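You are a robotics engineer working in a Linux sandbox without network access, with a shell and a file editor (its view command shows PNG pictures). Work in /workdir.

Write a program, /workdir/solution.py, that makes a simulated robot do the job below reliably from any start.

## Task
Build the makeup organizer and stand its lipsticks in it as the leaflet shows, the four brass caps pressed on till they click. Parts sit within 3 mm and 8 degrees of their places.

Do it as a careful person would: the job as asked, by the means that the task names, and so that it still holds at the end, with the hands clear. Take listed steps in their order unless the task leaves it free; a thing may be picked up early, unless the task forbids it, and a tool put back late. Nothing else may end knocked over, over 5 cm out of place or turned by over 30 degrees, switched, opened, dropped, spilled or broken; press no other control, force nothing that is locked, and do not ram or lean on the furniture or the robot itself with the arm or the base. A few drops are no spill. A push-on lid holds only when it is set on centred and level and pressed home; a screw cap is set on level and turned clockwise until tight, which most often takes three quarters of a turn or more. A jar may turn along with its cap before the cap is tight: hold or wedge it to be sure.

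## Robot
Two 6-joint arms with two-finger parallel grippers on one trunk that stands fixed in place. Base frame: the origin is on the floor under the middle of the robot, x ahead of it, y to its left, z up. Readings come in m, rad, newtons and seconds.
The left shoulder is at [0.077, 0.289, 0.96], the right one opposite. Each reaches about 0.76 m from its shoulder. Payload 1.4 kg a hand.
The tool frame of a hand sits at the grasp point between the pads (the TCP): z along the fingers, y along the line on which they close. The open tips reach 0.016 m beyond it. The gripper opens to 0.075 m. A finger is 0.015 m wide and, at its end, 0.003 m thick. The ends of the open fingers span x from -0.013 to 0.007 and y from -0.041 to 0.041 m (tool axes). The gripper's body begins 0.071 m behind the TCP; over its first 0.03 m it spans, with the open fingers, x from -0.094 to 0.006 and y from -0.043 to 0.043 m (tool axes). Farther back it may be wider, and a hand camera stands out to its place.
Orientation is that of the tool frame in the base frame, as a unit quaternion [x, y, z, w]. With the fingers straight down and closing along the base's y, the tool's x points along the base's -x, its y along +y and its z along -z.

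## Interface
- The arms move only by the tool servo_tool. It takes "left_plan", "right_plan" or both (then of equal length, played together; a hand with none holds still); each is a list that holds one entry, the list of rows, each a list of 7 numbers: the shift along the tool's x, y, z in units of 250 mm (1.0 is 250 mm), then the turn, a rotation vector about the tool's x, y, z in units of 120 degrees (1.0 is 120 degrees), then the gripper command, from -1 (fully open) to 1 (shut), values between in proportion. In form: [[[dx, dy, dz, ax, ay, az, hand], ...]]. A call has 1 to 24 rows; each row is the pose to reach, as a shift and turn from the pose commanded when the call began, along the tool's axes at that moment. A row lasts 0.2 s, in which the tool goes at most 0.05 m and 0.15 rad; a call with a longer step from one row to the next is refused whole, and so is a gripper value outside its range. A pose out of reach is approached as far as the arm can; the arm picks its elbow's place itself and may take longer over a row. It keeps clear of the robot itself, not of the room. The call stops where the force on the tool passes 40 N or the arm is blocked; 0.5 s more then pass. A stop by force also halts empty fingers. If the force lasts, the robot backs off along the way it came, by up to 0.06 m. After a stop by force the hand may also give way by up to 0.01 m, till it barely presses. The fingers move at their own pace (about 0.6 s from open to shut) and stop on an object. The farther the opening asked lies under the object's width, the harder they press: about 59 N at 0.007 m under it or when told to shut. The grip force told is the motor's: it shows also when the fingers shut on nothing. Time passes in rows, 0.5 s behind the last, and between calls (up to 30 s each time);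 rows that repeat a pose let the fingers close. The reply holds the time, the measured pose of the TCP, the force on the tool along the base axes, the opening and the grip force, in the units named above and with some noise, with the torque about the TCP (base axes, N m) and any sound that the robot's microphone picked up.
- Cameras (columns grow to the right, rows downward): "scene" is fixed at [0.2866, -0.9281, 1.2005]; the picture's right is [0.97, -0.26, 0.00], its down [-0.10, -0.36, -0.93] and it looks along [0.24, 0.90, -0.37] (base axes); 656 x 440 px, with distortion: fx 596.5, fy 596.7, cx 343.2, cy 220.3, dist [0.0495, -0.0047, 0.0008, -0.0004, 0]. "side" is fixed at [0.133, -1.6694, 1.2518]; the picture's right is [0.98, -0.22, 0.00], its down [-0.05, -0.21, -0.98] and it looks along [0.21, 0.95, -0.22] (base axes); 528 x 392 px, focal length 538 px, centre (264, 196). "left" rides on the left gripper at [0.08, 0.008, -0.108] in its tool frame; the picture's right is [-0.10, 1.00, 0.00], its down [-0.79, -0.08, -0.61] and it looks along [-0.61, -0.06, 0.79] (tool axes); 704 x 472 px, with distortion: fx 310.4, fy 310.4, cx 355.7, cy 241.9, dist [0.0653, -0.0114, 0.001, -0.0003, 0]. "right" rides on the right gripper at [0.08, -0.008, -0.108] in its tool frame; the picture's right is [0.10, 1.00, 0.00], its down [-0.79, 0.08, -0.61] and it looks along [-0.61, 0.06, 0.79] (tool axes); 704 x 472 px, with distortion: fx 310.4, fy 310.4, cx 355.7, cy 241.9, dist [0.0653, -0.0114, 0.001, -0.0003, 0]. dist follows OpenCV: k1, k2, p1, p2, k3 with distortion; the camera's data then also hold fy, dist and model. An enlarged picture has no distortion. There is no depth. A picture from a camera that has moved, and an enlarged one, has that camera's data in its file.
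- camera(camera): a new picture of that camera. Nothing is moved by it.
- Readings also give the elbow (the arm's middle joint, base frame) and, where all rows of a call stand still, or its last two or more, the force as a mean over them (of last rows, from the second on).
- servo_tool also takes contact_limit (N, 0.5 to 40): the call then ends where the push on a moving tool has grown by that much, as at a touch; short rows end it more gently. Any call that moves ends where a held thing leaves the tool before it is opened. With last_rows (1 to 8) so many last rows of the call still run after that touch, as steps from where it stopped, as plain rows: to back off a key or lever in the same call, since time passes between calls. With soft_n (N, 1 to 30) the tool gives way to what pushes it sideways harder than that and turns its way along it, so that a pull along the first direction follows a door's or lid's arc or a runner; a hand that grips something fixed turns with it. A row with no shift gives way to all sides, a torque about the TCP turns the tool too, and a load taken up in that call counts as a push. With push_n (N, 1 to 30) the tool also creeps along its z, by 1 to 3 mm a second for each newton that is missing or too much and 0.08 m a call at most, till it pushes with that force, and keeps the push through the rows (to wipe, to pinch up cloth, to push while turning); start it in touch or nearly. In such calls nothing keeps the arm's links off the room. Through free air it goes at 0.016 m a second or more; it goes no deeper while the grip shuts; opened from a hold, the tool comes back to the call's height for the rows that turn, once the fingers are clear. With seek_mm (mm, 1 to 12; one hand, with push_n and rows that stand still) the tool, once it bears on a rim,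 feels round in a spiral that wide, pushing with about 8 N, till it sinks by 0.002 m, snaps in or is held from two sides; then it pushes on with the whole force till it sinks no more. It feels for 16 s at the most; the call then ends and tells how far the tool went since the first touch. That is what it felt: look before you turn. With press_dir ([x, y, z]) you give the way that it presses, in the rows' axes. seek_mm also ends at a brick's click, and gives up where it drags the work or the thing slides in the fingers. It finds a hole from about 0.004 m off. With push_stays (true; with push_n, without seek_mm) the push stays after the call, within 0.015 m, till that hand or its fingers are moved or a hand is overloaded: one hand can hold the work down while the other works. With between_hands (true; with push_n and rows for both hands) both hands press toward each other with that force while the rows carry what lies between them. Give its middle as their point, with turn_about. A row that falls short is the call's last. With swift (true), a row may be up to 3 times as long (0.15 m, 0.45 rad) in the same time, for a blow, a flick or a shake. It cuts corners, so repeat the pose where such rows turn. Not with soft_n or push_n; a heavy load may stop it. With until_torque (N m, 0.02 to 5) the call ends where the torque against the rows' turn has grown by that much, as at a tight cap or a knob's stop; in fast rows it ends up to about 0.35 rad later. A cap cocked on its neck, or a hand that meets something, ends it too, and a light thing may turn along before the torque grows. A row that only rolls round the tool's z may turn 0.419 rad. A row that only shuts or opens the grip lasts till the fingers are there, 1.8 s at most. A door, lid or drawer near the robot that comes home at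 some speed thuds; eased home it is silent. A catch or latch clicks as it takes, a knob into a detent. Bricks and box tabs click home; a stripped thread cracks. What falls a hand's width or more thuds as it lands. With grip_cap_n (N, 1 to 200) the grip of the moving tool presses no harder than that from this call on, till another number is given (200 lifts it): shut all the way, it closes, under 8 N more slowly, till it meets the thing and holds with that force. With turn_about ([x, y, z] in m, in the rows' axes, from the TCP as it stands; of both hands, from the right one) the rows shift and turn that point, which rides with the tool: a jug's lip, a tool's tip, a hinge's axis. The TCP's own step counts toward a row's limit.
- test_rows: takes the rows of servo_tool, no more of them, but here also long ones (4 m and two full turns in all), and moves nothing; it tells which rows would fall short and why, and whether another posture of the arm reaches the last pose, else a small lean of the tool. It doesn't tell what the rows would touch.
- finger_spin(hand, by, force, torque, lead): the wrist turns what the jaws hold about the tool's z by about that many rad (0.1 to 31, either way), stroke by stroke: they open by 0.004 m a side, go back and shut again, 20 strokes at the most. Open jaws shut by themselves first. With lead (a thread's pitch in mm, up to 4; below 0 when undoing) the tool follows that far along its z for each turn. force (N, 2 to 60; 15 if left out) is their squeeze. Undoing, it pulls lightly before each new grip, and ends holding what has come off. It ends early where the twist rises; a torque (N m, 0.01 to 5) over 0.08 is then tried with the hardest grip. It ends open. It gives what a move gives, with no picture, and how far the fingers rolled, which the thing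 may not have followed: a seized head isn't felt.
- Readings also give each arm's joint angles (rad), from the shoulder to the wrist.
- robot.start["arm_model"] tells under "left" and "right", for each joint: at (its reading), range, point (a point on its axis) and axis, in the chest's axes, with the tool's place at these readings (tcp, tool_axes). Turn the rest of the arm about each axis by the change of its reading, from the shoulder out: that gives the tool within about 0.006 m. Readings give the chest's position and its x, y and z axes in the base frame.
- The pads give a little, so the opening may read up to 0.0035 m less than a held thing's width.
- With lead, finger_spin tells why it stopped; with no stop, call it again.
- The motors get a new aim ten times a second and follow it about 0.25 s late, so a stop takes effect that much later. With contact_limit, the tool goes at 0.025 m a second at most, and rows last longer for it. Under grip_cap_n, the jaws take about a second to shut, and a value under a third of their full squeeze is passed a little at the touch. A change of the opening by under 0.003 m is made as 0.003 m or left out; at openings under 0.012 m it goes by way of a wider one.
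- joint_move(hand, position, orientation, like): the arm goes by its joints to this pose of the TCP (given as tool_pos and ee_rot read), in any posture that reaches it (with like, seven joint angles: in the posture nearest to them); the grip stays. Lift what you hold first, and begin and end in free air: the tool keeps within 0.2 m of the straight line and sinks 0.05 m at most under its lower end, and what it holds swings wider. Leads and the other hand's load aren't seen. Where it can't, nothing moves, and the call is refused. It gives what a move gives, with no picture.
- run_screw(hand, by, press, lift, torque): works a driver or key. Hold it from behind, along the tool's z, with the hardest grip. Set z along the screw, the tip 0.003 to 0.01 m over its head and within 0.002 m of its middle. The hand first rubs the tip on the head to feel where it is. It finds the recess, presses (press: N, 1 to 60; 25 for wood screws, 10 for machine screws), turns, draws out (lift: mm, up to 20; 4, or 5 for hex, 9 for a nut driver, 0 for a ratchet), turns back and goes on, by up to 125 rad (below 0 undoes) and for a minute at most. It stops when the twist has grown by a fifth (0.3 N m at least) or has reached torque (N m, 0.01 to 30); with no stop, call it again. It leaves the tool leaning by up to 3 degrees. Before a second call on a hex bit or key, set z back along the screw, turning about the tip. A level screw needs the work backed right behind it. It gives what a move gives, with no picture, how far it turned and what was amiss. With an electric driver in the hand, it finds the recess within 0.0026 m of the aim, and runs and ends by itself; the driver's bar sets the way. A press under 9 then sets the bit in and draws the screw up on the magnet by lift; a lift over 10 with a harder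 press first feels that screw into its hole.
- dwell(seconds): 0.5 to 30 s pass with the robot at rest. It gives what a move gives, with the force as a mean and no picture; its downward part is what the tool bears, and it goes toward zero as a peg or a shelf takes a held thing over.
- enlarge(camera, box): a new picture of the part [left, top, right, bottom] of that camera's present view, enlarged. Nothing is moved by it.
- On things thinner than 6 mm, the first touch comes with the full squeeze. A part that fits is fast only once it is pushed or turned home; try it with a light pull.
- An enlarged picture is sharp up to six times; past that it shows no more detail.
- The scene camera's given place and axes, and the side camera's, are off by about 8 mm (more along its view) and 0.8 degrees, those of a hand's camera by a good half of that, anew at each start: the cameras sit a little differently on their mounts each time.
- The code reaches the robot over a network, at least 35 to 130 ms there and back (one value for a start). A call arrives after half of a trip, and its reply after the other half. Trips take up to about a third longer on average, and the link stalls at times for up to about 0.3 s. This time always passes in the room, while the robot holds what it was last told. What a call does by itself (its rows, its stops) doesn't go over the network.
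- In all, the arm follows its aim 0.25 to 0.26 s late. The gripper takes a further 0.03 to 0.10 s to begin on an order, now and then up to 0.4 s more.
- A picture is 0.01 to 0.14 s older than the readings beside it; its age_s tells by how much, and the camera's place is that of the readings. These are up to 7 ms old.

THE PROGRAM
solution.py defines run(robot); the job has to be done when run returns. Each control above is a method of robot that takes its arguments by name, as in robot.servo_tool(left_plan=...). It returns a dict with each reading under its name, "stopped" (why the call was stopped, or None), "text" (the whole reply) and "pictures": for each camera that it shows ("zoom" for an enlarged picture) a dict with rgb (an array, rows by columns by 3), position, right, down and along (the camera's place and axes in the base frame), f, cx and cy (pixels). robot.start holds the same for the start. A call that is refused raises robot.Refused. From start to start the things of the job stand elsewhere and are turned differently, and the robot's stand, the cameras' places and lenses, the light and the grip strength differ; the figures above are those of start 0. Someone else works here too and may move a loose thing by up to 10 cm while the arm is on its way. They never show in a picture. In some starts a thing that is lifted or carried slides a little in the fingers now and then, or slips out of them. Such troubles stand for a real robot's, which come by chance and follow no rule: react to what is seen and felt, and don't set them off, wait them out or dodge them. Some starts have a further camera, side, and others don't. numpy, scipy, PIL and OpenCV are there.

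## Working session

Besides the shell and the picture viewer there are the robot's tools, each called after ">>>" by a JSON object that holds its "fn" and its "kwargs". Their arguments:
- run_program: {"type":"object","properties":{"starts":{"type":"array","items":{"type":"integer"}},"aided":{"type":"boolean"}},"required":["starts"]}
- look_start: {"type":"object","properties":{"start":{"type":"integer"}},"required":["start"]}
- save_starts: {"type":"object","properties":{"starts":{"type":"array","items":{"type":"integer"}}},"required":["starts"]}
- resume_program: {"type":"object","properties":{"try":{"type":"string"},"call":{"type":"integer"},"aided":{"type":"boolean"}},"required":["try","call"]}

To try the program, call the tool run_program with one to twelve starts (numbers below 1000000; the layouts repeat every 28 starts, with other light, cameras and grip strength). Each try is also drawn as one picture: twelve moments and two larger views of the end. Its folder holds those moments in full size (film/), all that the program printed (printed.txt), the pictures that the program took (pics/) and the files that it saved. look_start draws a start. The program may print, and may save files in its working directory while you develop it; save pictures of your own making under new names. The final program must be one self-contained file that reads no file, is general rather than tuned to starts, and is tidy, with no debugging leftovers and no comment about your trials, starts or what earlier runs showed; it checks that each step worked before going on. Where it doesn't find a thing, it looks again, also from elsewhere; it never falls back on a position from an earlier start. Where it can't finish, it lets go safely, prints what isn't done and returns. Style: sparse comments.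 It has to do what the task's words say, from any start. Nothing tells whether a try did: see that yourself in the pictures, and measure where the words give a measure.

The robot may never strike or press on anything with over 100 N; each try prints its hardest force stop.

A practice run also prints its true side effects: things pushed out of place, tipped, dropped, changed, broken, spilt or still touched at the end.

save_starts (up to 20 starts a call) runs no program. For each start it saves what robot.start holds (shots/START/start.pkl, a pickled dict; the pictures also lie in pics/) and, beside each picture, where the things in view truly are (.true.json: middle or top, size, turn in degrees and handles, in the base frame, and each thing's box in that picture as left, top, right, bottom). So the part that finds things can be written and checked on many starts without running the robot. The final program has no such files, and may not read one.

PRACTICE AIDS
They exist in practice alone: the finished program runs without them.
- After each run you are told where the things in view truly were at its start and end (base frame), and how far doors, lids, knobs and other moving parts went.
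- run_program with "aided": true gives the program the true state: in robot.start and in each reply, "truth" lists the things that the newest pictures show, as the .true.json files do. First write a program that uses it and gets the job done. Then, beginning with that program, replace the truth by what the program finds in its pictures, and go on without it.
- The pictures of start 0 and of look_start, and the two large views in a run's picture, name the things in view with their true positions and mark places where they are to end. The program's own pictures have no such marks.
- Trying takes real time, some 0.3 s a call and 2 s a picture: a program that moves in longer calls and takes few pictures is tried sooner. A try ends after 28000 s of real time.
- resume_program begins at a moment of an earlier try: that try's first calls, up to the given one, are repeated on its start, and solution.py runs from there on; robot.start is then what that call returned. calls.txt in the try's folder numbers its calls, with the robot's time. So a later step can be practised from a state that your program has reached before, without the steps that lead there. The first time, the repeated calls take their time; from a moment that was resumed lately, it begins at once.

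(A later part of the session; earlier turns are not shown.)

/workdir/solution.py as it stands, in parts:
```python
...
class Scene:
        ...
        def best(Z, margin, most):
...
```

>>> {"fn": "run_program", "kwargs": {"starts": [312,313,314,315,316,317,318,319,320,321,322,323]}}

```text
start 312: the program ran to its end; ended at 1463 s after 866 calls; force stops 0; side effects: none; picture: runs/039_start312/film.png
truly, at the start (base frame, m): organizer base middle [0.575, -0.045, 0.78], turned -179.0 degrees; bamboo wall panel middle [0.48, -0.28, 0.773], turned -98.0 degrees; bamboo wall panel middle [0.474, -0.324, 0.773], turned -98.0 degrees; bamboo wall panel middle [0.468, -0.369, 0.773], turned -98.0 degrees; organizer deck middle [0.647, 0.326, 0.755], turned -87.0 degrees; small pink drawer middle [0.473, 0.416, 0.763], turned 69.0 degrees; small pink drawer middle [0.477, 0.216, 0.763], turned -107.0 degrees; long divider middle [0.655, -0.296, 0.762], turned 5.0 degrees; short divider middle [0.463, -0.409, 0.762], turned -98.0 degrees; short divider middle [0.458, -0.448, 0.762], turned -98.0 degrees; framed mirror panel middle [0.695, -0.292, 0.8], turned -85.0 degrees; green brush cup middle [0.761, -0.457, 0.777], turned 18.0 degrees; red lipstick tube middle [0.496, -0.185, 0.778], turned -178.0 degrees; purple lipstick tube middle [0.38, -0.415, 0.778], turned -145.0 degrees; orange lipstick tube middle [0.575, 0.087, 0.778], turned 148.0 degrees; brass rod cap middle [0.559, -0.231, 0.747], turned 141.0 degrees
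truly, at the end (base frame, m): organizer base middle [0.445, 0.002, 0.78], turned -85.0 degrees; bamboo wall panel middle [0.437, 0.102, 0.776], turned -85.0 degrees; bamboo wall panel middle [0.446, 0.002, 0.776], turned -85.0 degrees; bamboo wall panel middle [0.453, -0.098, 0.776], turned -85.0 degrees; organizer deck middle [0.445, 0.002, 0.819], turned -86.0 degrees; small pink drawer middle [0.444, -0.048, 0.777], turned -85.0 degrees; small pink drawer middle [0.436, 0.052, 0.777], turned -85.0 degrees; long divider middle [0.428, 0.044, 0.829], turned 5.0 degrees; short divider middle [0.427, 0.058, 0.829], turned -86.0 degrees; short divider middle [0.429, 0.029, 0.829], turned -85.0 degrees; framed mirror panel middle [0.491, 0.006, 0.867], turned -86.0 degrees; green brush cup middle [0.438, -0.057, 0.849], turned 24.0 degrees; red lipstick tube middle [0.412, 0.071, 0.85], turned -172.0 degrees; purple lipstick tube middle [0.414, 0.041, 0.85], turned -1.0 degrees; orange lipstick tube middle [0.417, 0.015, 0.85], turned -156.0 degrees; brass rod cap middle [0.505, -0.116, 0.819], turned 164.0 degrees
The organizer is built.

start 313: the program ran to its end; ended at 1915 s after 1087 calls; force stops 0; side effects: none; picture: runs/039_start313/film.png
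truly, at the start (base frame, m): organizer base middle [0.602, 0.145, 0.78], turned -75.0 degrees; bamboo wall panel middle [0.52, -0.098, 0.773], turned -80.0 degrees; bamboo wall panel middle [0.528, -0.142, 0.773], turned -80.0 degrees; bamboo wall panel middle [0.535, -0.187, 0.773], turned -80.0 degrees; organizer deck middle [0.711, 0.55, 0.755], turned -176.0 degrees; small pink drawer middle [0.426, 0.543, 0.763], turned -134.0 degrees; small pink drawer middle [0.462, 0.397, 0.763], turned -99.0 degrees; long divider middle [0.674, -0.09, 0.762], turned -9.0 degrees; short divider middle [0.542, -0.226, 0.762], turned -80.0 degrees; short divider middle [0.549, -0.265, 0.762], turned -80.0 degrees; framed mirror panel middle [0.714, -0.096, 0.8], turned -99.0 degrees; green brush cup middle [0.683, -0.258, 0.777], turned -153.0 degrees; red lipstick tube middle [0.395, 0.023, 0.778], turned 150.0 degrees; purple lipstick tube middle [0.466, 0.096, 0.778], turned 103.0 degrees; orange lipstick tube middle [0.467, 0.171, 0.778], turned 75.0 degrees; brass rod cap middle [0.391, -0.232, 0.747], turned -91.0 degrees
truly, at the end (base frame, m): organizer base middle [0.462, 0.092, 0.78], turned -81.0 degrees; bamboo wall panel middle [0.462, 0.092, 0.776], turned -81.0 degrees; bamboo wall panel middle [0.447, 0.191, 0.776], turned -81.0 degrees; bamboo wall panel middle [0.479, -0.007, 0.776], turned -81.0 degrees; organizer deck middle [0.462, 0.092, 0.819], turned -81.0 degrees; small pink drawer middle [0.465, 0.041, 0.777], turned -81.0 degrees; small pink drawer middle [0.45, 0.14, 0.777], turned -81.0 degrees; long divider middle [0.442, 0.132, 0.829], turned 9.0 degrees; short divider middle [0.44, 0.147, 0.829], turned -81.0 degrees; short divider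 middle [0.444, 0.118, 0.829], turned -81.0 degrees; framed mirror panel middle [0.508, 0.099, 0.867], turned -81.0 degrees; green brush cup middle [0.46, 0.033, 0.849], turned -131.0 degrees; red lipstick tube middle [0.424, 0.159, 0.85], turned -20.0 degrees; purple lipstick tube middle [0.429, 0.129, 0.85], turned 112.0 degrees; orange lipstick tube middle [0.432, 0.102, 0.85], turned -172.0 degrees; brass rod cap middle [0.531, -0.02, 0.819], turned -160.0 degrees
Trouble: the cap did not click
Trouble: the cap did not click
Trouble: the drawer is not shut
The organizer is built.

start 314: the program ran to its end; ended at 2416 s after 1347 calls; force stops 0; side effects: mo cap on the floor; picture: runs/039_start314/film.png
truly, at the start (base frame, m): organizer base middle [0.639, -0.079, 0.78], turned -94.0 degrees; bamboo wall panel middle [0.482, -0.265, 0.773], turned -72.0 degrees; bamboo wall panel middle [0.496, -0.308, 0.773], turned -72.0 degrees; bamboo wall panel middle [0.509, -0.35, 0.773], turned -72.0 degrees; organizer deck middle [0.644, 0.308, 0.755], turned 74.0 degrees; small pink drawer middle [0.45, 0.25, 0.763], turned 26.0 degrees; small pink drawer middle [0.471, -0.018, 0.763], turned -116.0 degrees; long divider middle [0.726, -0.404, 0.762], turned -17.0 degrees; short divider middle [0.522, -0.388, 0.762], turned -72.0 degrees; short divider middle [0.534, -0.426, 0.762], turned -72.0 degrees; framed mirror panel middle [0.764, -0.416, 0.8], turned -107.0 degrees; green brush cup middle [0.718, -0.542, 0.777], turned -164.0 degrees; red lipstick tube middle [0.509, -0.188, 0.778], turned 49.0 degrees; purple lipstick tube middle [0.426, -0.155, 0.778], turned -170.0 degrees; orange lipstick tube middle [0.754, -0.164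, 0.778], turned 51.0 degrees; brass rod cap middle [0.499, -0.523, 0.747], turned -30.0 degrees
truly, at the end (base frame, m): organizer base middle [0.508, 0.011, 0.78], turned -85.0 degrees; bamboo wall panel middle [0.518, -0.088, 0.776], turned -85.0 degrees; bamboo wall panel middle [0.509, 0.011, 0.776], turned -85.0 degrees; bamboo wall panel middle [0.5, 0.111, 0.776], turned -85.0 degrees; organizer deck middle [0.509, 0.012, 0.819], turned -85.0 degrees; small pink drawer middle [0.499, 0.06, 0.777], turned -85.0 degrees; small pink drawer middle [0.508, -0.04, 0.777], turned -85.0 degrees; long divider middle [0.491, 0.053, 0.829], turned 5.0 degrees; short divider middle [0.522, -0.388, 0.762], turned -72.0 degrees; short divider middle [0.493, 0.039, 0.829], turned -85.0 degrees; framed mirror panel middle [0.749, -0.428, 0.8], turned -156.0 degrees; green brush cup middle [0.718, -0.542, 0.777], turned -164.0 degrees; red lipstick tube middle [0.629, -0.33, 0.778], turned 97.0 degrees; purple lipstick tube middle [0.426, -0.155, 0.778], turned -170.0 degrees; orange lipstick tube middle [0.754, -0.164, 0.778], turned 51.0 degrees; brass rod cap middle [0.447, 0.128, 0.819], turned 123.0 degrees
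Trouble: the cap is not where it was
Trouble: the fingers missed the cap
Trouble: the cap did not click
Trouble: the cap did not go in
Trouble: the cap did not click
Trouble: the cap did not click
Trouble: the fingers missed the cap
Trouble: a part is not to be found
Trouble: a part is not to be found
Trouble: a part is not to be found
Trouble: the drawer is not shut
Not done: cap, short divider, cup, mirror, red lipstick, purple lipstick, orange lipstick
Not done: the mirror's rack is not back in its place.

start 315: the program ran to its end; ended at 1620 s after 910 calls; force stops 0; side effects: none; picture: runs/039_start315/film.png
truly, at the start (base frame, m): organizer base middle [0.559, 0.158, 0.78], turned -99.0 degrees; bamboo wall panel middle [0.471, -0.054, 0.773], turned -86.0 degrees; bamboo wall panel middle [0.474, -0.099, 0.773], turned -86.0 degrees; bamboo wall panel middle [0.477, -0.143, 0.773], turned -86.0 degrees; organizer deck middle [0.598, 0.498, 0.755], turned -75.0 degrees; small pink drawer middle [0.403, 0.544, 0.763], turned 121.0 degrees; small pink drawer middle [0.423, 0.392, 0.763], turned 4.0 degrees; long divider middle [0.597, -0.111, 0.762], turned -4.0 degrees; short divider middle [0.479, -0.183, 0.762], turned -86.0 degrees; short divider middle [0.482, -0.223, 0.762], turned -86.0 degrees; framed mirror panel middle [0.637, -0.114, 0.8], turned -94.0 degrees; green brush cup middle [0.327, -0.036, 0.777], turned 20.0 degrees; red lipstick tube middle [0.375, 0.053, 0.778], turned -56.0 degrees; purple lipstick tube middle [0.311, 0.144, 0.778], turned 149.0 degrees; orange lipstick tube middle [0.43, 0.118, 0.778], turned 70.0 degrees; brass rod cap middle [0.67, -0.034, 0.747], turned 142.0 degrees
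truly, at the end (base frame, m): organizer base middle [0.465, 0.088, 0.78], turned 179.0 degrees; bamboo wall panel middle [0.565, 0.087, 0.776], turned 179.0 degrees; bamboo wall panel middle [0.365, 0.089, 0.776], turned -1.0 degrees; bamboo wall panel middle [0.465, 0.088, 0.776], turned 180.0 degrees; organizer deck middle [0.464, 0.088, 0.819], turned 179.0 degrees; small pink drawer middle [0.515, 0.093, 0.777], turned 179.0 degrees; small pink drawer middle [0.416, 0.094, 0.777], turned 180.0 degrees; long divider middle [0.507, 0.101, 0.829], turned -91.0 degrees; short divider middle [0.521, 0.101, 0.829], turned -178.0 degrees; short divider middle [0.492, 0.101, 0.829], turned -4.0 degrees; framed mirror panel middle [0.464, 0.042, 0.867], turned 179.0 degrees; green brush cup middle [0.407, 0.1, 0.849], turned 48.0 degrees; red lipstick tube middle [0.536, 0.114, 0.85], turned -163.0 degrees; purple lipstick tube middle [0.507, 0.115, 0.85], turned -32.0 degrees; orange lipstick tube middle [0.479, 0.115, 0.85], turned -6.0 degrees; brass rod cap middle [0.587, 0.037, 0.819], turned 84.0 degrees
Trouble: no free route for the left arm
Trouble: the purple lipstick is not where it was
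Trouble: the purple lipstick is not where it was
The organizer is built.

start 316: the program ran to its end; ended at 2402 s after 1152 calls; force stops 0; side effects: none; picture: runs/039_start316/film.png
truly, at the start (base frame, m): organizer base middle [0.562, -0.047, 0.78], turned 119.0 degrees; bamboo wall panel middle [0.462, -0.249, 0.773], turned -77.0 degrees; bamboo wall panel middle [0.473, -0.293, 0.773], turned -77.0 degrees; bamboo wall panel middle [0.483, -0.337, 0.773], turned -77.0 degrees; organizer deck middle [0.614, 0.263, 0.755], turned -91.0 degrees; small pink drawer middle [0.397, 0.361, 0.763], turned 15.0 degrees; small pink drawer middle [0.406, 0.207, 0.763], turned -112.0 degrees; long divider middle [0.592, -0.295, 0.762], turned 0.0 degrees; short divider middle [0.492, -0.376, 0.762], turned -77.0 degrees; short divider middle [0.501, -0.415, 0.762], turned -77.0 degrees; framed mirror panel middle [0.632, -0.295, 0.8], turned -90.0 degrees; green brush cup middle [0.41, -0.5, 0.777], turned -97.0 degrees; red lipstick tube middle [0.395, -0.108, 0.778], turned -91.0 degrees; purple lipstick tube middle [0.377, -0.026, 0.778], turned -8.0 degrees; orange lipstick tube middle [0.38, 0.062, 0.778], turned -150.0 degrees; brass rod cap middle [0.369, -0.278, 0.747], turned 61.0 degrees
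truly, at the end (base frame, m): organizer base middle [0.478, -0.097, 0.78], turned -178.0 degrees; bamboo wall panel middle [0.378, -0.1, 0.776], turned 2.0 degrees; bamboo wall panel middle [0.578, -0.094, 0.776], turned 2.0 degrees; bamboo wall panel middle [0.478, -0.097, 0.776], turned 1.0 degrees; organizer deck middle [0.477, -0.098, 0.819], turned -178.0 degrees; small pink drawer middle [0.429, -0.089, 0.777], turned -179.0 degrees; small pink drawer middle [0.526, -0.088, 0.777], turned -178.0 degrees; long divider middle [0.519, -0.083, 0.829], turned 92.0 degrees; short divider middle [0.534, -0.082, 0.829], turned 2.0 degrees; short divider middle [0.505, -0.083, 0.829], turned 2.0 degrees; framed mirror panel middle [0.605, -0.33, 0.8], turned -36.0 degrees; green brush cup middle [0.419, -0.088, 0.849], turned -98.0 degrees; red lipstick tube middle [0.549, -0.067, 0.85], turned -166.0 degrees; purple lipstick tube middle [0.518, -0.069, 0.85], turned -63.0 degrees; orange lipstick tube middle [0.491, -0.071, 0.85], turned 152.0 degrees; brass rod cap middle [0.355, -0.051, 0.819], turned 167.0 degrees
Trouble: the base has moved
Trouble: the drawer is not where it was
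Trouble: no way to move the mirror
Trouble: no way to move the mirror
Trouble: no way to move the mirror
Trouble: no way to move the mirror
Trouble: no way to move the mirror
Trouble: no way to move the mirror
Trouble: no way to move the mirror
Trouble: no way to move the mirror
Trouble: no way to move the mirror
Trouble: no way to move the mirror
Not done: mirror
Not done: the mirror's rack is not back in its place.

start 317: the program ran to its end; ended at 1848 s after 978 calls; force stops 0; side effects: none; picture: runs/039_start317/film.png
truly, at the start (base frame, m): organizer base middle [0.579, 0.026, 0.78], turned 99.0 degrees; bamboo wall panel middle [0.533, -0.205, 0.773], turned -99.0 degrees; bamboo wall panel middle [0.526, -0.25, 0.773], turned -99.0 degrees; bamboo wall panel middle [0.519, -0.294, 0.773], turned -99.0 degrees; organizer deck middle [0.631, 0.357, 0.755], turned 98.0 degrees; small pink drawer middle [0.435, 0.412, 0.763], turned -82.0 degrees; small pink drawer middle [0.416, 0.253, 0.763], turned -93.0 degrees; long divider middle [0.636, -0.212, 0.762], turned 9.0 degrees; short divider middle [0.512, -0.334, 0.762], turned -99.0 degrees; short divider middle [0.506, -0.373, 0.762], turned -99.0 degrees; framed mirror panel middle [0.676, -0.206, 0.8], turned -81.0 degrees; green brush cup middle [0.79, -0.252, 0.777], turned 45.0 degrees; red lipstick tube middle [0.402, -0.115, 0.778], turned -175.0 degrees; purple lipstick tube middle [0.398, 0.112, 0.778], turned -122.0 degrees; orange lipstick tube middle [0.396, 0.061, 0.778], turned -154.0 degrees; brass rod cap middle [0.413, -0.202, 0.747], turned 50.0 degrees
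truly, at the end (base frame, m): organizer base middle [0.486, -0.041, 0.78], turned 154.0 degrees; bamboo wall panel middle [0.577, -0.085, 0.776], turned -26.0 degrees; bamboo wall panel middle [0.487, -0.041, 0.776], turned -26.0 degrees; bamboo wall panel middle [0.396, 0.002, 0.776], turned -26.0 degrees; organizer deck middle [0.487, -0.042, 0.819], turned 154.0 degrees; small pink drawer middle [0.443, -0.015, 0.777], turned 154.0 degrees; small pink drawer middle [0.533, -0.058, 0.777], turned 155.0 degrees; long divider middle [0.531, -0.047, 0.829], turned -115.0 degrees; short divider middle [0.518, -0.041, 0.829], turned -25.0 degrees; short divider middle [0.544, -0.053, 0.829], turned -20.0 degrees; framed mirror panel middle [0.468, -0.083, 0.867], turned 154.0 degrees; green brush cup middle [0.44, -0.006, 0.849], turned 31.0 degrees; red lipstick tube middle [0.562, -0.047, 0.85], turned -168.0 degrees; purple lipstick tube middle [0.538, -0.034, 0.85], turned -58.0 degrees; orange lipstick tube middle [0.511, -0.022, 0.85], turned -45.0 degrees; brass rod cap middle [0.355, -0.034, 0.819], turned 144.0 degrees
Trouble: the orange lipstick has moved
Trouble: the mirror rack has moved
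The organizer is built.
Not done: the mirror's rack is not back in its place.

start 318: the program ran to its end; ended at 1491 s after 826 calls; force stops 0; side effects: none; picture: runs/039_start318/film.png
truly, at the start (base frame, m): organizer base middle [0.609, -0.045, 0.78], turned -102.0 degrees; bamboo wall panel middle [0.484, -0.245, 0.773], turned -101.0 degrees; bamboo wall panel middle [0.476, -0.289, 0.773], turned -101.0 degrees; bamboo wall panel middle [0.467, -0.333, 0.773], turned -101.0 degrees; organizer deck middle [0.62, 0.255, 0.755], turned -90.0 degrees; small pink drawer middle [0.455, 0.452, 0.763], turned -115.0 degrees; small pink drawer middle [0.456, 0.225, 0.763], turned 101.0 degrees; long divider middle [0.632, -0.327, 0.762], turned 18.0 degrees; short divider middle [0.459, -0.373, 0.762], turned -101.0 degrees; short divider middle [0.451, -0.412, 0.762], turned -101.0 degrees; framed mirror panel middle [0.67, -0.315, 0.8], turned -72.0 degrees; green brush cup middle [0.573, -0.597, 0.777], turned 5.0 degrees; red lipstick tube middle [0.474, -0.113, 0.778], turned -59.0 degrees; purple lipstick tube middle [0.376, -0.281, 0.778], turned 35.0 degrees; orange lipstick tube middle [0.368, -0.023, 0.778], turned -81.0 degrees; brass rod cap middle [0.37, -0.172, 0.747], turned 13.0 degrees
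truly, at the end (base frame, m): organizer base middle [0.47, -0.035, 0.78], turned -94.0 degrees; bamboo wall panel middle [0.478, 0.065, 0.776], turned -94.0 degrees; bamboo wall panel middle [0.47, -0.035, 0.776], turned -94.0 degrees; bamboo wall panel middle [0.463, -0.135, 0.776], turned -94.0 degrees; organizer deck middle [0.471, -0.035, 0.819], turned -94.0 degrees; small pink drawer middle [0.461, -0.084, 0.777], turned -94.0 degrees; small pink drawer middle [0.469, 0.016, 0.777], turned -94.0 degrees; long divider middle [0.46, 0.007, 0.829], turned 176.0 degrees; short divider middle [0.461, 0.022, 0.829], turned -94.0 degrees; short divider middle [0.459, -0.007, 0.829], turned -94.0 degrees; framed mirror panel middle [0.517, -0.038, 0.867], turned -94.0 degrees; green brush cup middle [0.455, -0.092, 0.849], turned 126.0 degrees; red lipstick tube middle [0.449, 0.039, 0.85], turned 177.0 degrees; purple lipstick tube middle [0.446, 0.01, 0.85], turned 11.0 degrees; orange lipstick tube middle [0.446, -0.02, 0.85], turned -82.0 degrees; brass rod cap middle [0.511, -0.16, 0.819], turned 70.0 degrees
Trouble: the drawer is not shut
The organizer is built.

start 319: the program ran to its end; ended at 1426 s after 835 calls; force stops 0; side effects: none; picture: runs/039_start319/film.png
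truly, at the start (base frame, m): organizer base middle [0.514, 0.247, 0.78], turned -83.0 degrees; bamboo wall panel middle [0.412, 0.032, 0.773], turned -124.0 degrees; bamboo wall panel middle [0.387, -0.005, 0.773], turned -124.0 degrees; bamboo wall panel middle [0.362, -0.043, 0.773], turned -124.0 degrees; organizer deck middle [0.518, 0.558, 0.755], turned -89.0 degrees; small pink drawer middle [0.329, 0.718, 0.763], turned 154.0 degrees; small pink drawer middle [0.347, 0.462, 0.763], turned -76.0 degrees; long divider middle [0.505, -0.026, 0.762], turned -1.0 degrees; short divider middle [0.34, -0.076, 0.762], turned -124.0 degrees; short divider middle [0.317, -0.109, 0.762], turned -124.0 degrees; framed mirror panel middle [0.545, -0.027, 0.8], turned -91.0 degrees; green brush cup middle [0.517, -0.187, 0.777], turned 166.0 degrees; red lipstick tube middle [0.309, 0.243, 0.778], turned 20.0 degrees; purple lipstick tube middle [0.361, 0.246, 0.778], turned 14.0 degrees; orange lipstick tube middle [0.274, 0.329, 0.778], turned 102.0 degrees; brass rod cap middle [0.649, 0.021, 0.747], turned -50.0 degrees
truly, at the end (base frame, m): organizer base middle [0.499, 0.235, 0.78], turned -74.0 degrees; bamboo wall panel middle [0.526, 0.139, 0.776], turned -74.0 degrees; bamboo wall panel middle [0.498, 0.234, 0.776], turned -74.0 degrees; bamboo wall panel middle [0.472, 0.331, 0.776], turned -74.0 degrees; organizer deck middle [0.498, 0.234, 0.819], turned -74.0 degrees; small pink drawer middle [0.481, 0.28, 0.777], turned -74.0 degrees; small pink drawer middle [0.507, 0.185, 0.777], turned -74.0 degrees; long divider middle [0.474, 0.271, 0.829], turned 16.0 degrees; short divider middle [0.469, 0.285, 0.829], turned -74.0 degrees; short divider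 middle [0.478, 0.257, 0.829], turned -74.0 degrees; framed mirror panel middle [0.543, 0.248, 0.867], turned -74.0 degrees; green brush cup middle [0.503, 0.176, 0.849], turned -113.0 degrees; red lipstick tube middle [0.452, 0.295, 0.85], turned 79.0 degrees; purple lipstick tube middle [0.459, 0.268, 0.85], turned 53.0 degrees; orange lipstick tube middle [0.467, 0.239, 0.85], turned -76.0 degrees; brass rod cap middle [0.417, 0.339, 0.819], turned -170.0 degrees
The organizer is built.

start 320: the program ran to its end; ended at 1795 s after 1027 calls; force stops 0; side effects: none; picture: runs/039_start320/film.png
truly, at the start (base frame, m): organizer base middle [0.656, 0.11, 0.78], turned -95.0 degrees; bamboo wall panel middle [0.498, -0.06, 0.773], turned -93.0 degrees; bamboo wall panel middle [0.496, -0.105, 0.773], turned -93.0 degrees; bamboo wall panel middle [0.494, -0.15, 0.773], turned -93.0 degrees; organizer deck middle [0.785, 0.363, 0.755], turned -12.0 degrees; small pink drawer middle [0.555, 0.553, 0.763], turned -2.0 degrees; small pink drawer middle [0.536, 0.33, 0.763], turned -98.0 degrees; long divider middle [0.599, -0.146, 0.762], turned -11.0 degrees; short divider middle [0.492, -0.19, 0.762], turned -93.0 degrees; short divider middle [0.49, -0.23, 0.762], turned -93.0 degrees; framed mirror panel middle [0.638, -0.153, 0.8], turned -101.0 degrees; green brush cup middle [0.733, -0.295, 0.777], turned -149.0 degrees; red lipstick tube middle [0.435, 0.134, 0.778], turned 87.0 degrees; purple lipstick tube middle [0.773, 0.031, 0.778], turned -103.0 degrees; orange lipstick tube middle [0.463, 0.023, 0.778], turned 67.0 degrees; brass rod cap middle [0.488, 0.113, 0.747], turned 113.0 degrees
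truly, at the end (base frame, m): organizer base middle [0.515, 0.044, 0.78], turned -179.0 degrees; bamboo wall panel middle [0.615, 0.047, 0.776], turned -179.0 degrees; bamboo wall panel middle [0.415, 0.042, 0.776], turned -179.0 degrees; bamboo wall panel middle [0.515, 0.044, 0.776], turned -179.0 degrees; organizer deck middle [0.514, 0.044, 0.819], turned -179.0 degrees; small pink drawer middle [0.465, 0.05, 0.777], turned -179.0 degrees; small pink drawer middle [0.565, 0.052, 0.777], turned -179.0 degrees; long divider middle [0.556, 0.059, 0.829], turned 91.0 degrees; short divider middle [0.542, 0.059, 0.829], turned -177.0 degrees; short divider middle [0.57, 0.059, 0.829], turned 6.0 degrees; framed mirror panel middle [0.516, -0.002, 0.867], turned -179.0 degrees; green brush cup middle [0.456, 0.055, 0.849], turned -70.0 degrees; red lipstick tube middle [0.585, 0.073, 0.85], turned 113.0 degrees; purple lipstick tube middle [0.555, 0.074, 0.85], turned -93.0 degrees; orange lipstick tube middle [0.528, 0.072, 0.85], turned 78.0 degrees; brass rod cap middle [0.394, -0.009, 0.819], turned 99.0 degrees
The organizer is built.

start 321: the program ran to its end; ended at 1493 s after 858 calls; force stops 0; side effects: none; picture: runs/039_start321/film.png
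truly, at the start (base frame, m): organizer base middle [0.562, 0.01, 0.78], turned 80.0 degrees; bamboo wall panel middle [0.424, -0.268, 0.773], turned -79.0 degrees; bamboo wall panel middle [0.433, -0.312, 0.773], turned -79.0 degrees; bamboo wall panel middle [0.442, -0.356, 0.773], turned -79.0 degrees; organizer deck middle [0.57, 0.357, 0.755], turned -100.0 degrees; small pink drawer middle [0.302, 0.359, 0.763], turned -175.0 degrees; small pink drawer middle [0.288, 0.086, 0.763], turned -100.0 degrees; long divider middle [0.619, -0.288, 0.762], turned -3.0 degrees; short divider middle [0.45, -0.396, 0.762], turned -79.0 degrees; short divider middle [0.458, -0.435, 0.762], turned -79.0 degrees; framed mirror panel middle [0.659, -0.29, 0.8], turned -93.0 degrees; green brush cup middle [0.323, -0.381, 0.777], turned 69.0 degrees; red lipstick tube middle [0.531, -0.213, 0.778], turned 144.0 degrees; purple lipstick tube middle [0.442, 0.124, 0.778], turned 154.0 degrees; orange lipstick tube middle [0.34, -0.046, 0.778], turned -179.0 degrees; brass rod cap middle [0.246, -0.017, 0.747], turned -1.0 degrees
truly, at the end (base frame, m): organizer base middle [0.425, -0.031, 0.78], turned 164.0 degrees; bamboo wall panel middle [0.329, -0.003, 0.776], turned -16.0 degrees; bamboo wall panel middle [0.425, -0.031, 0.776], turned -16.0 degrees; bamboo wall panel middle [0.522, -0.058, 0.776], turned -16.0 degrees; organizer deck middle [0.426, -0.031, 0.819], turned 164.0 degrees; small pink drawer middle [0.474, -0.04, 0.777], turned 164.0 degrees; small pink drawer middle [0.378, -0.012, 0.777], turned 164.0 degrees; long divider middle [0.47, -0.029, 0.829], turned -106.0 degrees; short divider middle [0.485, -0.034, 0.829], turned -16.0 degrees; short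 divider middle [0.457, -0.026, 0.829], turned -16.0 degrees; framed mirror panel middle [0.414, -0.076, 0.867], turned 164.0 degrees; green brush cup middle [0.374, -0.005, 0.849], turned 37.0 degrees; red lipstick tube middle [0.502, -0.025, 0.85], turned 141.0 degrees; purple lipstick tube middle [0.473, -0.016, 0.85], turned -178.0 degrees; orange lipstick tube middle [0.445, -0.01, 0.85], turned 147.0 degrees; brass rod cap middle [0.556, -0.016, 0.819], turned 57.0 degrees
Trouble: the cap is not where it was
The organizer is built.

start 322: the program ran to its end; ended at 1456 s after 855 calls; force stops 0; side effects: none; picture: runs/039_start322/film.png
truly, at the start (base frame, m): organizer base middle [0.502, -0.073, 0.78], turned -7.0 degrees; bamboo wall panel middle [0.446, -0.25, 0.773], turned -97.0 degrees; bamboo wall panel middle [0.441, -0.295, 0.773], turned -97.0 degrees; bamboo wall panel middle [0.436, -0.339, 0.773], turned -97.0 degrees; organizer deck middle [0.668, 0.411, 0.755], turned -38.0 degrees; small pink drawer middle [0.425, 0.413, 0.763], turned 13.0 degrees; small pink drawer middle [0.416, 0.23, 0.763], turned -73.0 degrees; long divider middle [0.565, -0.231, 0.762], turned -11.0 degrees; short divider middle [0.431, -0.379, 0.762], turned -97.0 degrees; short divider middle [0.426, -0.419, 0.762], turned -97.0 degrees; framed mirror panel middle [0.604, -0.239, 0.8], turned -101.0 degrees; green brush cup middle [0.688, -0.343, 0.777], turned -115.0 degrees; red lipstick tube middle [0.62, 0.105, 0.778], turned -145.0 degrees; purple lipstick tube middle [0.315, 0.156, 0.778], turned -11.0 degrees; orange lipstick tube middle [0.391, 0.059, 0.778], turned -93.0 degrees; brass rod cap middle [0.535, -0.36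, 0.747], turned -176.0 degrees
truly, at the end (base frame, m): organizer base middle [0.454, 0.026, 0.78], turned -84.0 degrees; bamboo wall panel middle [0.445, 0.126, 0.776], turned -84.0 degrees; bamboo wall panel middle [0.454, 0.026, 0.776], turned -84.0 degrees; bamboo wall panel middle [0.464, -0.073, 0.776], turned -84.0 degrees; organizer deck middle [0.453, 0.026, 0.819], turned -84.0 degrees; small pink drawer middle [0.454, -0.024, 0.777], turned -84.0 degrees; small pink drawer middle [0.444, 0.075, 0.777], turned -84.0 degrees; long divider middle [0.435, 0.067, 0.829], turned 6.0 degrees; short divider middle [0.434, 0.081, 0.829], turned -84.0 degrees; short divider middle [0.437, 0.052, 0.829], turned -85.0 degrees; framed mirror panel middle [0.499, 0.03, 0.867], turned -84.0 degrees; green brush cup middle [0.448, -0.032, 0.849], turned -39.0 degrees; red lipstick tube middle [0.418, 0.095, 0.85], turned 174.0 degrees; purple lipstick tube middle [0.424, 0.065, 0.85], turned -3.0 degrees; orange lipstick tube middle [0.423, 0.038, 0.85], turned -56.0 degrees; brass rod cap middle [0.516, -0.09, 0.819], turned -127.0 degrees
The organizer is built.

start 323: the program ran to its end; ended at 1464 s after 848 calls; force stops 0; side effects: none; picture: runs/039_start323/film.png
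truly, at the start (base frame, m): organizer base middle [0.605, -0.048, 0.78], turned -84.0 degrees; bamboo wall panel middle [0.478, -0.27, 0.773], turned -101.0 degrees; bamboo wall panel middle [0.469, -0.314, 0.773], turned -101.0 degrees; bamboo wall panel middle [0.461, -0.358, 0.773], turned -101.0 degrees; organizer deck middle [0.624, 0.295, 0.755], turned -95.0 degrees; small pink drawer middle [0.417, 0.398, 0.763], turned -130.0 degrees; small pink drawer middle [0.423, 0.158, 0.763], turned -85.0 degrees; long divider middle [0.615, -0.329, 0.762], turned 11.0 degrees; short divider middle [0.453, -0.398, 0.762], turned -101.0 degrees; short divider middle [0.445, -0.437, 0.762], turned -101.0 degrees; framed mirror panel middle [0.654, -0.322, 0.8], turned -79.0 degrees; green brush cup middle [0.751, -0.362, 0.777], turned -44.0 degrees; red lipstick tube middle [0.445, 0.021, 0.778], turned -44.0 degrees; purple lipstick tube middle [0.586, -0.444, 0.778], turned -41.0 degrees; orange lipstick tube middle [0.466, -0.047, 0.778], turned -102.0 degrees; brass rod cap middle [0.713, -0.205, 0.747], turned -20.0 degrees
truly, at the end (base frame, m): organizer base middle [0.471, -0.048, 0.78], turned -87.0 degrees; bamboo wall panel middle [0.465, 0.052, 0.776], turned -87.0 degrees; bamboo wall panel middle [0.471, -0.049, 0.776], turned -87.0 degrees; bamboo wall panel middle [0.476, -0.149, 0.776], turned -87.0 degrees; organizer deck middle [0.47, -0.049, 0.819], turned -87.0 degrees; small pink drawer middle [0.468, -0.098, 0.777], turned -87.0 degrees; small pink drawer middle [0.463, 0.001, 0.777], turned -87.0 degrees; long divider middle [0.454, -0.008, 0.829], turned -177.0 degrees; short divider middle [0.454, 0.006, 0.829], turned -87.0 degrees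; short divider middle [0.455, -0.022, 0.829], turned -87.0 degrees; framed mirror panel middle [0.516, -0.047, 0.867], turned -87.0 degrees; green brush cup middle [0.463, -0.107, 0.849], turned 36.0 degrees; red lipstick tube middle [0.438, 0.021, 0.85], turned -126.0 degrees; purple lipstick tube middle [0.441, -0.01, 0.85], turned 39.0 degrees; orange lipstick tube middle [0.442, -0.035, 0.85], turned -94.0 degrees; brass rod cap middle [0.514, 0.076, 0.819], turned 15.0 degrees
Trouble: the drawer is not where it was
The organizer is built.
```

```bash
cd /workdir; for d in runs/039_*; do echo "${d#runs/} $(tail -1 $d/calls.txt | cut -d' ' -f1,2) $(stat -c %y $d/solution.py | cut -c12-16)-$(stat -c %y $d/printed.txt | cut -c12-16)"; done; for d in runs/*; do b=${d#runs/}; echo ${b%%_*}; done | uniq -c | awk '$1<=4{print $2}' | tail -12 | while read n; do for d in runs/${n}_*; do echo "${d#runs/} $(tail -1 $d/calls.txt | cut -d' ' -f1,2) $(stat -c %y $d/solution.py | cut -c12-16)-$(stat -c %y $d/printed.txt | cut -c12-16)"; done; done; uptime
python - <<'E'
import numpy as np
# base, then walls x3, deck, drawers x2, long, shorts x2, mirror, cup, red, purple, orange, cap
R={312:(-85,[.445,.002,.437,.102,.446,.002,.453,-.098,.445,.002,.444,-.048,.436,.052,.428,.044,.427,.058,.429,.029,.491,.006,.438,-.057,.412,.071,.414,.041,.417,.015,.505,-.116]),
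313:(-81,[.462,.092,.462,.092,.447,.191,.479,-.007,.462,.092,.465,.041,.45,.14,.442,.132,.44,.147,.444,.118,.508,.099,.46,.033,.424,.159,.429,.129,.432,.102,.531,-.02]),
315:(179,[.465,.088,.565,.087,.365,.089,.465,.088,.464,.088,.515,.093,.416,.094,.507,.101,.521,.101,.492,.101,.464,.042,.407,.1,.536,.114,.507,.115,.479,.115,.587,.037]),
317:(154,[.486,-.041,.577,-.085,.487,-.041,.396,.002,.487,-.042,.443,-.015,.533,-.058,.531,-.047,.518,-.041,.544,-.053,.468,-.083,.44,-.006,.562,-.047,.538,-.034,.511,-.022,.355,-.034]),
318:(-94,[.47,-.035,.478,.065,.47,-.035,.463,-.135,.471,-.035,.461,-.084,.469,.016,.46,.007,.461,.022,.459,-.007,.517,-.038,.455,-.092,.449,.039,.446,.01,.446,-.02,.511,-.16]),
319:(-74,[.499,.235,.526,.139,.498,.234,.472,.331,.498,.234,.481,.28,.507,.185,.474,.271,.469,.285,.478,.257,.543,.248,.503,.176,.452,.295,.459,.268,.467,.239,.417,.339]),
320:(-179,[.515,.044,.615,.047,.415,.042,.515,.044,.514,.044,.465,.05,.565,.052,.556,.059,.542,.059,.57,.059,.516,-.002,.456,.055,.585,.073,.555,.074,.528,.072,.394,-.009]),
321:(164,[.425,-.031,.329,-.003,.425,-.031,.522,-.058,.426,-.031,.474,-.04,.378,-.012,.47,-.029,.485,-.034,.457,-.026,.414,-.076,.374,-.005,.502,-.025,.473,-.016,.445,-.01,.556,-.016]),
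322:(-84,[.454,.026,.445,.126,.454,.026,.464,-.073,.453,.026,.454,-.024,.444,.075,.435,.067,.434,.081,.437,.052,.499,.03,.448,-.032,.418,.095,.424,.065,.423,.038,.516,-.09]),
323:(-87,[.471,-.048,.465,.052,.471,-.049,.476,-.149,.47,-.049,.468,-.098,.463,.001,.454,-.008,.454,.006,.455,-.022,.516,-.047,.463,-.107,.438,.021,.441,-.01,.442,-.035,.514,.076])}
W=[(-100,0),(0,0),(100,0)];D=[(50,-5.4),(-50,-5.4)];S=[(-27.6,-14),(-56.4,-14)]
N=['base','wall','wall','wall','deck','drawer','drawer','long','short','short','mirror','cup','red','purple','orange','cap']
G=[[(0,0)],W,W,W,[(0,0)],D,D,[(-42,-14)],S,S,[(0,46)],[(58,-12)],[(-70.9,-28.4)],[(-42,-28.4)],[(-13.1,-28.4)],[(x,y) for x in(-122,122) for y in(-50,50)]]
for s,(a,v) in R.items():
    P=np.reshape(v,(-1,2))*1000;o=P[:5].mean(0);best=None
    for b in np.radians(a+np.linspace(-.5,.5,11)):
        Q=(P-o)@np.array([[np.cos(b),-np.sin(b)],[np.sin(b),np.cos(b)]])
        e=np.array([np.linalg.norm(q-np.array(g),axis=1).min() for q,g in zip(Q,G)])
        c=(e[[1,2,3,15]]**2).sum()
        if best is None or c<best[0]:best=c,e
    e=best[1];print(s,' '.join('%s %.1f'%(N[i],e[i]) for i in np.argsort(-e)[:3]))
E
```

```text
039_start312 866 1462.6 09:58-10:43
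039_start313 1087 1915.3 09:58-10:53
039_start314 1347 2415.5 09:58-11:08
039_start315 910 1619.8 09:59-10:46
039_start316 1152 2401.6 09:59-11:07
039_start317 978 1847.7 09:58-10:51
039_start318 826 1491.4 09:58-10:41
039_start319 835 1425.7 09:58-10:41
039_start320 1027 1794.7 09:59-10:50
039_start321 858 1493.2 09:58-10:42
039_start322 855 1455.5 09:59-10:43
039_start323 848 1463.5 09:58-10:42
016_start0 504 817.0 15:47-16:09
017_start0 597 980.7 16:12-16:22
018_start0 536 881.5 16:26-16:31
019_start0 571 945.1 16:33-16:38
020_start0 1314 2351.8 16:46-17:28
024_start0 908 93.8 19:11-19:15
025_start0 178 250.9 19:22-19:22
026_start2 79 171.0 19:44-19:46
027_start2 74 141.6 20:02-20:03
028_start2 90 215.9 20:25-20:28
031_start2 22 33.9 23:14-23:14
034_start161 1116 2201.7 02:03-02:41
 11:12:08 up 22:50,  0 users,  load average: 0.11, 0.17, 0.59
312 orange 2.5 long 1.3 red 1.0
313 red 1.8 orange 1.6 short 1.6
315 red 1.8 orange 1.5 drawer 1.2
317 mirror 1.3 purple 1.3 drawer 1.0
318 orange 2.9 red 2.0 purple 1.3
319 drawer 1.7 purple 1.1 mirror 1.0
320 drawer 1.7 red 1.4 orange 1.3
321 orange 3.0 red 2.2 cup 2.0
322 purple 2.4 orange 2.1 red 1.3
323 orange 2.1 purple 2.1 cup 1.3
```

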